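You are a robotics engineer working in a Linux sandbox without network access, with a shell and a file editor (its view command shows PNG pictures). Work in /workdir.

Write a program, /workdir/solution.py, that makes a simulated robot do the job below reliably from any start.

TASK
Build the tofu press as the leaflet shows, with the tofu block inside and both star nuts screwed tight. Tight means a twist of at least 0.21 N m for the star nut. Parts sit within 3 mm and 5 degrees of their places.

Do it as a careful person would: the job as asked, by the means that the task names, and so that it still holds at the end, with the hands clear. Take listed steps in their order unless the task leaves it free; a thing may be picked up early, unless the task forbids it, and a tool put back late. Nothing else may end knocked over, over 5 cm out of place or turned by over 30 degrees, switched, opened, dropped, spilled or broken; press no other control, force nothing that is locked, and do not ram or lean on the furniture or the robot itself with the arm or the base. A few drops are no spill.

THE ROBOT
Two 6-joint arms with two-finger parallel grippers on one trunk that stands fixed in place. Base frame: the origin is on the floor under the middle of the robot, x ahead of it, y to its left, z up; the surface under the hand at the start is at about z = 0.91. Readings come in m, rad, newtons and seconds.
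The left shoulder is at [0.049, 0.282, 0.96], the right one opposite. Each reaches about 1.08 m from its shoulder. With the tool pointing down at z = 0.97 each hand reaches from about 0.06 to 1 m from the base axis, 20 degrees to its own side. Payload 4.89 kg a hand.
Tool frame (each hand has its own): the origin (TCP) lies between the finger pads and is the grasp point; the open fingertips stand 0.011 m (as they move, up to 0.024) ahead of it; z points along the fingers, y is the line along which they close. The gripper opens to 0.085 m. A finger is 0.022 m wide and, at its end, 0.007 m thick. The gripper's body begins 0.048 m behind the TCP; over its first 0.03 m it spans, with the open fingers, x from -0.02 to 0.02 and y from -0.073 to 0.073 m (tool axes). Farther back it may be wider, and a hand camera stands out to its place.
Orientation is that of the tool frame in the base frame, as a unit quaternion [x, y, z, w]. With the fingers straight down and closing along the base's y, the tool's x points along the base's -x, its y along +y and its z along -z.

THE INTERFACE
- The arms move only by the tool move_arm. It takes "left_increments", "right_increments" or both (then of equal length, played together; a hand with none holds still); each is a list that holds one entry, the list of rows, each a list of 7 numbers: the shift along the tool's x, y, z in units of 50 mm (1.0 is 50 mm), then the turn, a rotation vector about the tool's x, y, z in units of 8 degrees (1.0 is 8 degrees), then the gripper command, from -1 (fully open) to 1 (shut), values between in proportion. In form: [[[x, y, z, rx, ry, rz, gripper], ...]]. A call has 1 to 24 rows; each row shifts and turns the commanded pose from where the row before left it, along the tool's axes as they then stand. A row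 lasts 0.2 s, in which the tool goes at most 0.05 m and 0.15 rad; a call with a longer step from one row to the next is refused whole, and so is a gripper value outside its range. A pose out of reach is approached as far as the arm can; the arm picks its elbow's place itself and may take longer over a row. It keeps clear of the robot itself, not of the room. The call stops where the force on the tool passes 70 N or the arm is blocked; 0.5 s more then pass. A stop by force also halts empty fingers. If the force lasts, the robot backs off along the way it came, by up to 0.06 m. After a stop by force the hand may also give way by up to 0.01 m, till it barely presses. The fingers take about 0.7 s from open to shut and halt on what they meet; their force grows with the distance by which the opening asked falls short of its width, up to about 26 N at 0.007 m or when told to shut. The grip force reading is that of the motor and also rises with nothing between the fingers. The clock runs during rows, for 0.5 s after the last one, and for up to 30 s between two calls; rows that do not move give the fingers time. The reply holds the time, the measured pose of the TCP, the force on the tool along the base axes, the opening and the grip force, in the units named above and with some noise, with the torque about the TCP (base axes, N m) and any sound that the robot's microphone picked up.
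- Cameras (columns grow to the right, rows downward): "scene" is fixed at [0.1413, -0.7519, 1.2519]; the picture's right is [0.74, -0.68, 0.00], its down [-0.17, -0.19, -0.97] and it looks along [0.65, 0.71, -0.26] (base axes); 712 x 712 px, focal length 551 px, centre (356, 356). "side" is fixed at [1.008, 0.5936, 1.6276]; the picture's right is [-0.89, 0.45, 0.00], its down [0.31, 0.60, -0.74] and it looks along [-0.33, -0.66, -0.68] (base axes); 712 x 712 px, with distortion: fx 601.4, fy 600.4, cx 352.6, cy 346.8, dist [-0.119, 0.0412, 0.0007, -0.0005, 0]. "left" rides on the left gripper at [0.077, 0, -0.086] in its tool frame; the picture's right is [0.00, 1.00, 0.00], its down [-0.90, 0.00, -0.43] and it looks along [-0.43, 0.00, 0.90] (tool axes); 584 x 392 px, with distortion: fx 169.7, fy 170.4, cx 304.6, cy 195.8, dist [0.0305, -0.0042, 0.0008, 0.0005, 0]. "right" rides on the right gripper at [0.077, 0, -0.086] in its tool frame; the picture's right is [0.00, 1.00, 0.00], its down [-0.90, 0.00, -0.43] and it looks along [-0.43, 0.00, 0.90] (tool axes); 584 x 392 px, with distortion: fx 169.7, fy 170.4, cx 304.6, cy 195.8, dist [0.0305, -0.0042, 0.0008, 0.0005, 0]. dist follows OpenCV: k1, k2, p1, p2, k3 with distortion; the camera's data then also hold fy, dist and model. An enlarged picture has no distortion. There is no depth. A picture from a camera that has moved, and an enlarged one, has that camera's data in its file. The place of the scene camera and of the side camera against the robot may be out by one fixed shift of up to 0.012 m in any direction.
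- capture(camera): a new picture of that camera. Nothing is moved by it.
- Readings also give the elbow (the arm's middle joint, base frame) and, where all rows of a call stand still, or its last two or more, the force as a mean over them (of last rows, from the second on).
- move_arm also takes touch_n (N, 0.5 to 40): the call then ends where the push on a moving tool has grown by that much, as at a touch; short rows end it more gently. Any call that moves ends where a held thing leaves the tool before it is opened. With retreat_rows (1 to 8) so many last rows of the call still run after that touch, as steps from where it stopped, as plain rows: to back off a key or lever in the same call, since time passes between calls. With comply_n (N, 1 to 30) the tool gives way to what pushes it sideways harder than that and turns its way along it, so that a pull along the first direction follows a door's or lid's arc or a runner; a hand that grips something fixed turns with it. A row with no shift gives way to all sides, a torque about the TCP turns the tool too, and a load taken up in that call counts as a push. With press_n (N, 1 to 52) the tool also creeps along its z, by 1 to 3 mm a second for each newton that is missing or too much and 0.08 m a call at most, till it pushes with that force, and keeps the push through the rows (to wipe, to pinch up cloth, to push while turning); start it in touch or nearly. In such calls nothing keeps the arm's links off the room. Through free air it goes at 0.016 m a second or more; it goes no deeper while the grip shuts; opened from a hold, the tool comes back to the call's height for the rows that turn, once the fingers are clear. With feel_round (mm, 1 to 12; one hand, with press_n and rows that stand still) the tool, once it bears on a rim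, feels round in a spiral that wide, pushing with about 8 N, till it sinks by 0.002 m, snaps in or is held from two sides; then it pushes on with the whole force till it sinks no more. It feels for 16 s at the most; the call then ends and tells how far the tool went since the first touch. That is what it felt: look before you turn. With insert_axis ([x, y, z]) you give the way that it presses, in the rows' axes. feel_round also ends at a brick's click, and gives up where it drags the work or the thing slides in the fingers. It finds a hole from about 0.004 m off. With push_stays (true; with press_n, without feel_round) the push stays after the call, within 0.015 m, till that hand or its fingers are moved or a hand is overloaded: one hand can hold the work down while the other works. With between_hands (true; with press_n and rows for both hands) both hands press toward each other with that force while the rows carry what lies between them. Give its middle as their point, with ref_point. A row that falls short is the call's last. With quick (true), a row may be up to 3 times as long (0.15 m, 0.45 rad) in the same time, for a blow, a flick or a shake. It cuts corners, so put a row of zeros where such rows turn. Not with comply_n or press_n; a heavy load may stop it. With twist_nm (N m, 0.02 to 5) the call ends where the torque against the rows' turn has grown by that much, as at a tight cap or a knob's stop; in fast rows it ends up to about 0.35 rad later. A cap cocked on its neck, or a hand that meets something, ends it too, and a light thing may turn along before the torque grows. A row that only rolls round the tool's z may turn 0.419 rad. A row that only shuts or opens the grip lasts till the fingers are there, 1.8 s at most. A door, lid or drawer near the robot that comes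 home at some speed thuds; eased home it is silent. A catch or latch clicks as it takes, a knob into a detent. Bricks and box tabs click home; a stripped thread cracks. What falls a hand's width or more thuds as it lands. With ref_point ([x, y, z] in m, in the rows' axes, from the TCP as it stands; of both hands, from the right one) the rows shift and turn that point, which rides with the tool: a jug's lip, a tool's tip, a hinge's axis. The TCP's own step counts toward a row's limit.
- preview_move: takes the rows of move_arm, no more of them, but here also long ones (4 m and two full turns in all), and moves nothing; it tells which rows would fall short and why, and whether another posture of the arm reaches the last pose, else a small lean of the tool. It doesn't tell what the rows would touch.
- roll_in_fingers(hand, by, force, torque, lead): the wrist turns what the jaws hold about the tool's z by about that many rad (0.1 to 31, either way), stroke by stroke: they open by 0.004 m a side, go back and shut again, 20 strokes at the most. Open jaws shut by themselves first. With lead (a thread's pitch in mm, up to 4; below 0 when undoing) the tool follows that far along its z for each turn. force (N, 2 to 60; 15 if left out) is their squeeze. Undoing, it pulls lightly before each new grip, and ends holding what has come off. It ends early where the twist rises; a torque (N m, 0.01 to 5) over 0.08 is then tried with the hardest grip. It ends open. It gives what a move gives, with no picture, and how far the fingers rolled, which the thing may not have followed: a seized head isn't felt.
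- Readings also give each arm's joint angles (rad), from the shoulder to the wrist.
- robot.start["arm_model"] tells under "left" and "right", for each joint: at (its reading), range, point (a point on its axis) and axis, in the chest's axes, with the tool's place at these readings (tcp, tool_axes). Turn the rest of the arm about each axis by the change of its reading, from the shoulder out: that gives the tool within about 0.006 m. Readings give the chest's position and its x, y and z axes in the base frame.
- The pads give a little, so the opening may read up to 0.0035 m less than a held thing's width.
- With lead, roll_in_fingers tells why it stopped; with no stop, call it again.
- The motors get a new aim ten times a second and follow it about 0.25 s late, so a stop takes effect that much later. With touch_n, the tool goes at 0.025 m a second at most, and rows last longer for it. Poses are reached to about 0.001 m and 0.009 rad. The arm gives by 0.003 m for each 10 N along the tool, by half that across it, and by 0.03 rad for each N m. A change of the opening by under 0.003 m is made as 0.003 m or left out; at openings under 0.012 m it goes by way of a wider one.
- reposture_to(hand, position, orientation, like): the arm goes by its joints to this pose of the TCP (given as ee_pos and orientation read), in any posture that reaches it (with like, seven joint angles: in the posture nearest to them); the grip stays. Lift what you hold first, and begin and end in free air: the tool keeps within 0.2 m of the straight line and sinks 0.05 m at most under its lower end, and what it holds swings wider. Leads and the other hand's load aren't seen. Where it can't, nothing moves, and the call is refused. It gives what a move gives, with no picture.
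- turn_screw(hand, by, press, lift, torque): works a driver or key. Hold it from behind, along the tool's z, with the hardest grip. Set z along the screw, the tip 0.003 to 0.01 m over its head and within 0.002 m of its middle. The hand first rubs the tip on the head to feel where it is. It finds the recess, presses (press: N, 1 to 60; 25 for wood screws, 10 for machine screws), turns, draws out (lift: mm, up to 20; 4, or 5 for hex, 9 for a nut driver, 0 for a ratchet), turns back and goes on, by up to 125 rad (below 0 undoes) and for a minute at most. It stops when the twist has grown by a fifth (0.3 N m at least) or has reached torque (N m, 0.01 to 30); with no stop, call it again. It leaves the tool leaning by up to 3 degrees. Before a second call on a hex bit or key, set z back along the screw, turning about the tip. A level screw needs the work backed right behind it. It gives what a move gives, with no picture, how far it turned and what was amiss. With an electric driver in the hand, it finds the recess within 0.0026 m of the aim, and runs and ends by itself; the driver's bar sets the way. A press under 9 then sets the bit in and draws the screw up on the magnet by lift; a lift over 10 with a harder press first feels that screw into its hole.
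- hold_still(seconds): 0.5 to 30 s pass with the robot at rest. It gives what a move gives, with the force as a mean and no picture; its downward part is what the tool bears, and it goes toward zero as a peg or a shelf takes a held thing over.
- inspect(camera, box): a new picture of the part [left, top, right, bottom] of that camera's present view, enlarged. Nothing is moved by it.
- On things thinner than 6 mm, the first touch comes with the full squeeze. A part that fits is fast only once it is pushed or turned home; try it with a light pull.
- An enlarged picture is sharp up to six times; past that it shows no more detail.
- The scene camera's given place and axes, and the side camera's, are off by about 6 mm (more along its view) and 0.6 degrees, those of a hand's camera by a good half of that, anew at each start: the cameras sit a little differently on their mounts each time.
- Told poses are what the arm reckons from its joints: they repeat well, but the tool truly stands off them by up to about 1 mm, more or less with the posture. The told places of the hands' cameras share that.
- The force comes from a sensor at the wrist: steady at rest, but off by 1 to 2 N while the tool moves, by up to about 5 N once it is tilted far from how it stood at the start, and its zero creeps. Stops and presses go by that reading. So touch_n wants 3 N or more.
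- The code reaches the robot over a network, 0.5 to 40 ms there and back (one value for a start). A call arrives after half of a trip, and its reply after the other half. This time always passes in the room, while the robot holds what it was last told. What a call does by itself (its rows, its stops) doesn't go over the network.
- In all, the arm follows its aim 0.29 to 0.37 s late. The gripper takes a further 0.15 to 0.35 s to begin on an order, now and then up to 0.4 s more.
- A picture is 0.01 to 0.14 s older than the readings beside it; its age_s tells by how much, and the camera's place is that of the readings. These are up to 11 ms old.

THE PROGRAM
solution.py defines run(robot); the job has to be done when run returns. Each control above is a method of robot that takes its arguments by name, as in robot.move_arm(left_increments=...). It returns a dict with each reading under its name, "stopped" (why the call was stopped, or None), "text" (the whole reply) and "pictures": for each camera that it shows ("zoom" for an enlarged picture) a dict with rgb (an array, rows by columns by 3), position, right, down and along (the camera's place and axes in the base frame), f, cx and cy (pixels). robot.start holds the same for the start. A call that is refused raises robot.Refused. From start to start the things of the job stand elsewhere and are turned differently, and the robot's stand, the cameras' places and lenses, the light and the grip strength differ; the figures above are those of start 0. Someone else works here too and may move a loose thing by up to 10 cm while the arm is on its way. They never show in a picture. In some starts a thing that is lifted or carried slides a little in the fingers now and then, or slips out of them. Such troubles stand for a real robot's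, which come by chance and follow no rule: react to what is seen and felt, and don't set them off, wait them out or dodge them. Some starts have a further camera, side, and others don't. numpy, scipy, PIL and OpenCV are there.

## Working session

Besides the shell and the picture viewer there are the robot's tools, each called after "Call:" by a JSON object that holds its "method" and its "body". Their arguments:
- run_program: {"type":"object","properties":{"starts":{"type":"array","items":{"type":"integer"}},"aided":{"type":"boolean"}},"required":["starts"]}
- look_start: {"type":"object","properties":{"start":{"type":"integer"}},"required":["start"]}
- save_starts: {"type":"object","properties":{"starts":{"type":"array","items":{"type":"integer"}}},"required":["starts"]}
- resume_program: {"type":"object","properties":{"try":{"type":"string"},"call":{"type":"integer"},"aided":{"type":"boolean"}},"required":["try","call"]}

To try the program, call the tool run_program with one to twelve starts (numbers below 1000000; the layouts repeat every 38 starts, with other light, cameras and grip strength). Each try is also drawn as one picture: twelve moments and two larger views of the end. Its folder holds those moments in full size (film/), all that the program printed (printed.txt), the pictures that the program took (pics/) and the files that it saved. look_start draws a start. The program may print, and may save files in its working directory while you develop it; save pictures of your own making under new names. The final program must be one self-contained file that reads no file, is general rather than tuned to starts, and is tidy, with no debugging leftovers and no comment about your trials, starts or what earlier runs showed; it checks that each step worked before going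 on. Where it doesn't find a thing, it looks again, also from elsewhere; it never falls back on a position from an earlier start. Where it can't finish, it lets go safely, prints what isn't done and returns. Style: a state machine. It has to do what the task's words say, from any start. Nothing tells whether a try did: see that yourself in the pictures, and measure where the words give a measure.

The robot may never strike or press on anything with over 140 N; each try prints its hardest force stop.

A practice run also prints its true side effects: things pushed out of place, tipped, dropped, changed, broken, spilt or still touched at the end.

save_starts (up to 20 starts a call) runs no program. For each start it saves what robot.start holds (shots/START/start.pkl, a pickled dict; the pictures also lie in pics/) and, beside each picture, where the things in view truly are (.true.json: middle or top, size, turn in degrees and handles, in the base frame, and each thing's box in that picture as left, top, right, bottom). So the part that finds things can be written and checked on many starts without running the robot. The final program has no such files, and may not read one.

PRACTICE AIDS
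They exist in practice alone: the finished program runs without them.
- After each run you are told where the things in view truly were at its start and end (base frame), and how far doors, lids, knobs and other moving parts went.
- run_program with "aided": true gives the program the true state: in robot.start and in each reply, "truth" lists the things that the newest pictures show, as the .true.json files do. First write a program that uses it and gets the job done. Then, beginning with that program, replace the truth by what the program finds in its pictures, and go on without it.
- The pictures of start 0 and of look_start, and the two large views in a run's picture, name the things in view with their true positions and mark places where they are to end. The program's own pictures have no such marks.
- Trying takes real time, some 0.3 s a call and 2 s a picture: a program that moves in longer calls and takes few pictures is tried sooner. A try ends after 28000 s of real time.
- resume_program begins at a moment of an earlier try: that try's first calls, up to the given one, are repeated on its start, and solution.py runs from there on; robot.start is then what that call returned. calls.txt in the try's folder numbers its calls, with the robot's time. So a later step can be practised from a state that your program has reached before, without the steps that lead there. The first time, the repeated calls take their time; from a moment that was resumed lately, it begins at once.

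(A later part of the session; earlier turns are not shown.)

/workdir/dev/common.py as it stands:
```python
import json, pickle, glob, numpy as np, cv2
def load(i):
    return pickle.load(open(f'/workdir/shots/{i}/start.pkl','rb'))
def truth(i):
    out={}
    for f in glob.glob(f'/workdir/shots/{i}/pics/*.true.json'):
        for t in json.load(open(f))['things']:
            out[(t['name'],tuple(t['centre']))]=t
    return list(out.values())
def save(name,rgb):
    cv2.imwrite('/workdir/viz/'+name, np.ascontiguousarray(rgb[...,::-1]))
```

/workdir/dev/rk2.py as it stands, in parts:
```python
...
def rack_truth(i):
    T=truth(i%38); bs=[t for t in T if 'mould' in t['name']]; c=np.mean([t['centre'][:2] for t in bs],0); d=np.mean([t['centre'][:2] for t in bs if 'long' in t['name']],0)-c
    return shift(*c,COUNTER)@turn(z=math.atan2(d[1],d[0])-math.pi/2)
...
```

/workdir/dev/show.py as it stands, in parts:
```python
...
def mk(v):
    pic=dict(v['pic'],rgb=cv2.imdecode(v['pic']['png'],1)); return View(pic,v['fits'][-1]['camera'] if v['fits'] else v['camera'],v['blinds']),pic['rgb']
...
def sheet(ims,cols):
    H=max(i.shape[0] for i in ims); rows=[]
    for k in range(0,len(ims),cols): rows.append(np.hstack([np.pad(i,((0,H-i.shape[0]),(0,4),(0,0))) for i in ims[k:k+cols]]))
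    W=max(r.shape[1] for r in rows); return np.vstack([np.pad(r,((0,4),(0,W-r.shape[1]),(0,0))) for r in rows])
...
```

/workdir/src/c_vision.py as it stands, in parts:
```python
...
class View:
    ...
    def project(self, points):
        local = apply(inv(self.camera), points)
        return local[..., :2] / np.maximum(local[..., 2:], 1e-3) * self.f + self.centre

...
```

View /workdir/viz/m.png

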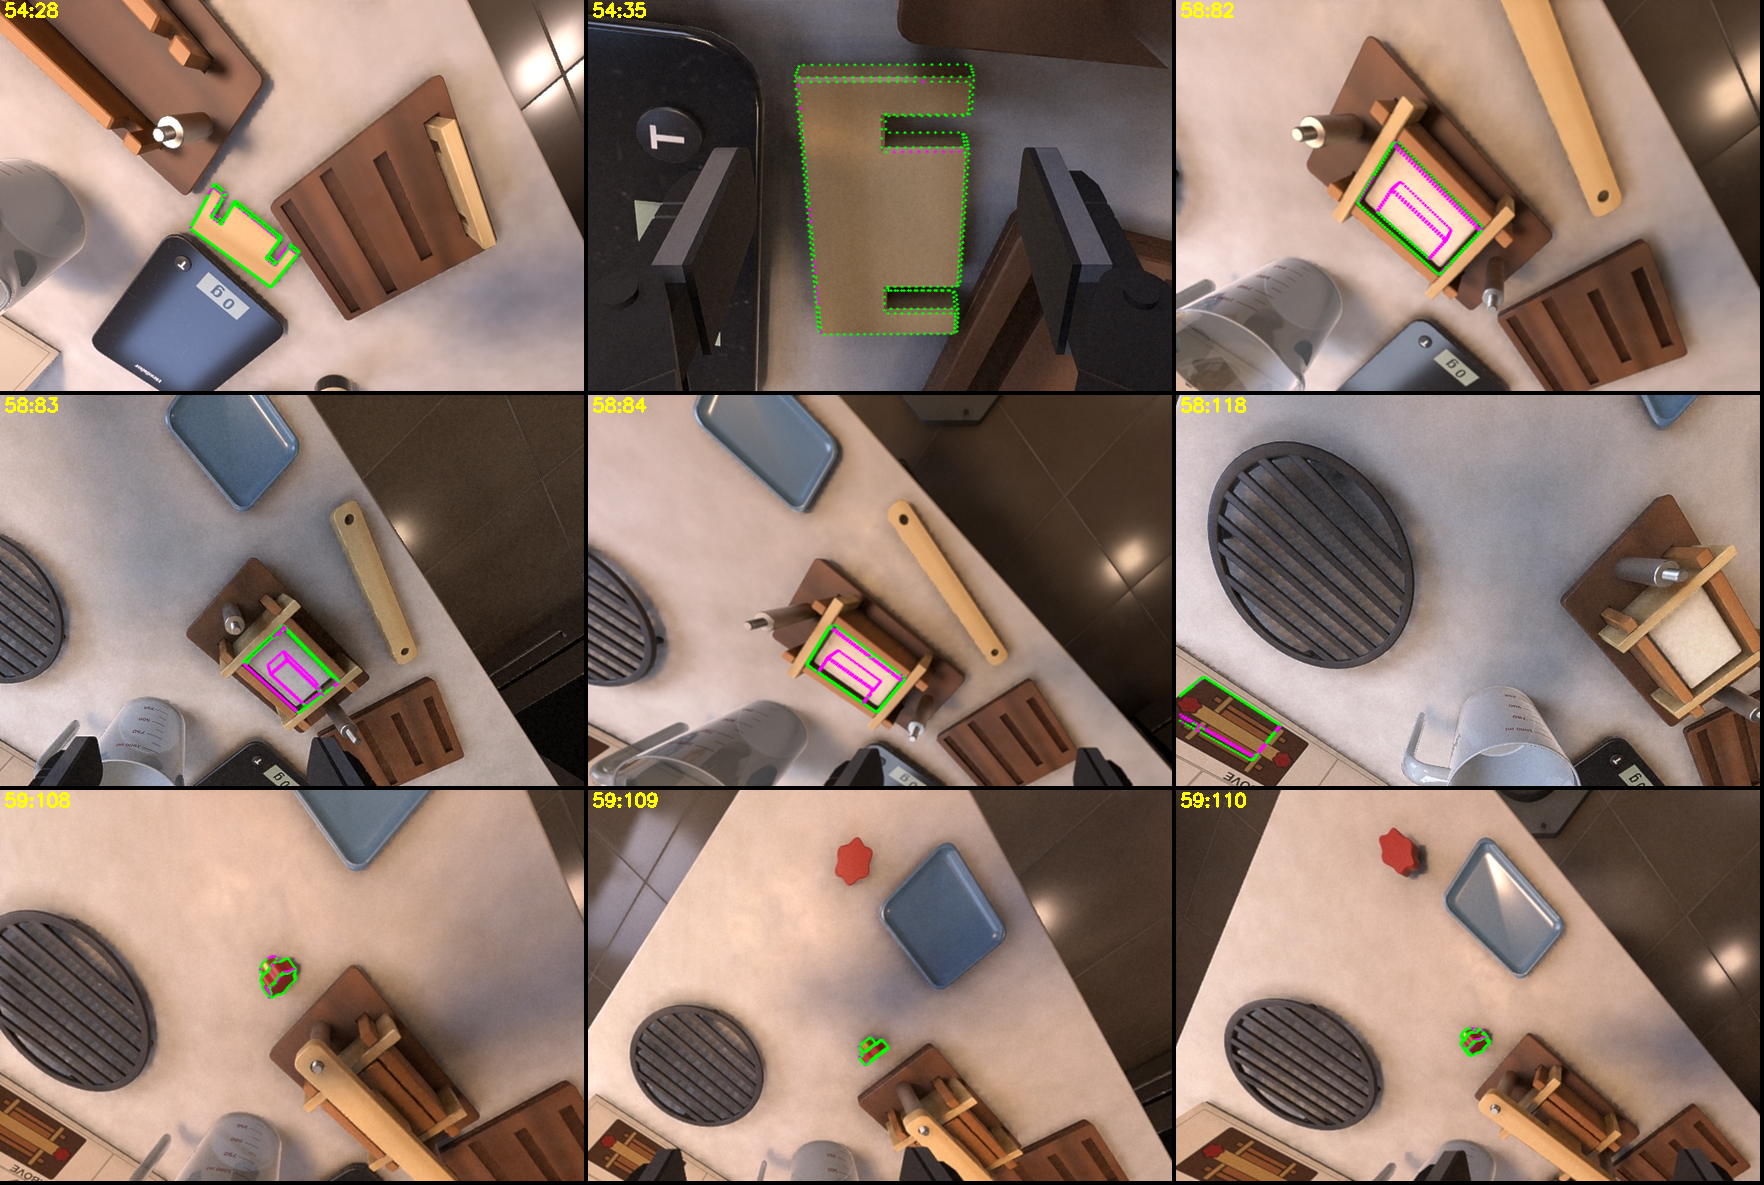

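```bash
cd /workdir; cat > dev/t.py <<'EOF'
from rk2 import *
names=collections.Counter()
for i in range(38):
    for t in truth(i):
        names[t['name']]+=1
        if i in(17,) : print({k:v for k,v in t.items() if k not in('box',)}) if not any(w in t['name'] for w in('mould','nut','press','tofu','grid')) else 0
print(names)
for i in range(38):
    T={t['name']:t for t in truth(i)}; b=np.array(T['press base']['centre'][:2])
    print(i,b,*[(n[:6],(np.array(t['centre'][:2])-b).round(2).tolist(),t.get('size'),t.get('yaw')) for n,t in T.items() if n in('measuring jug',) or 'scale' in n]) if i<14 else 0
ims=[]
for i,run,v in S:
    if i in(55,3,56,0) and len(ims)<8 and v['n'] in(0,4):
        view,rgb=mk(v); T=rack_truth(i); c=T[:3,3]+[.04,-.17,0]
        g=np.arange(-220,220)*MM; X,Y=np.meshgrid(g,g); P=np.dstack([c[0]+(X-Y)*.707,c[1]+(X+Y)*.707,X*0+.927])
        p=view.project(P).astype(np.float32); im=cv2.remap(rgb,p[...,0],p[...,1],cv2.INTER_CUBIC)
        for k in range(20,440,50): cv2.line(im,(k,0),(k,8),(0,255,0)); cv2.line(im,(0,k),(8,k),(0,255,0))
        ims.append(im)
save('m.png',sheet(ims,4))
EOF
python dev/t.py
```

```text
{'name': 'trivet', 'centre': [0.672, -0.431, 0.919], 'size': [0.18, 0.18, 0.018], 'yaw': -135.0, 'tilt': 0, 'foot_top_z': [0.91, 0.928]}
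{'name': 'board rack', 'centre': [0.876, 0.087, 0.916], 'size': [0.154, 0.164, 0.013], 'yaw': -134.0, 'tilt': 0, 'foot_top_z': [0.91, 0.923]}
{'name': 'measuring jug', 'centre': [0.834, -0.269, 0.982], 'size': [0.173, 0.12, 0.145], 'yaw': -105.0, 'tilt': 0, 'foot_top_z': [0.91, 1.055], 'handles': [[0.814, -0.346, 0.99]]}
Counter({'long mould board': 76, 'short mould board': 76, 'star nut': 76, 'press base': 38, 'drain grid': 38, 'tofu block': 38, 'pressing lid': 38, 'press bar': 38, 'tofu dish': 38, 'trivet': 29, 'measuring jug': 18, 'board rack': 13, 'press leaflet': 1})
0 [ 0.75 -0.06] ('measur', [0.12, -0.18], [0.173, 0.12, 0.145], -105.0)
1 [0.69 0.05] ('measur', [0.14, -0.17], [0.173, 0.12, 0.145], -105.0)
2 [0.72 0.06] ('measur', [0.11, -0.18], [0.173, 0.12, 0.145], -105.0)
3 [ 0.76 -0.07]
4 [0.79 0.04]
5 [0.75 0.1 ]
6 [0.72 0.04]
7 [0.71 0.06] ('measur', [0.13, -0.19], [0.173, 0.12, 0.145], -105.0)
8 [0.8  0.04]
9 [0.62 0.04] ('measur', [0.14, -0.17], [0.173, 0.12, 0.145], -105.0)
10 [0.74 0.01]
11 [0.67 0.07] ('measur', [0.13, -0.17], [0.173, 0.12, 0.145], -105.0)
12 [0.72 0.09] ('measur', [0.12, -0.14], [0.173, 0.12, 0.145], -105.0)
13 [0.71 0.09]
```

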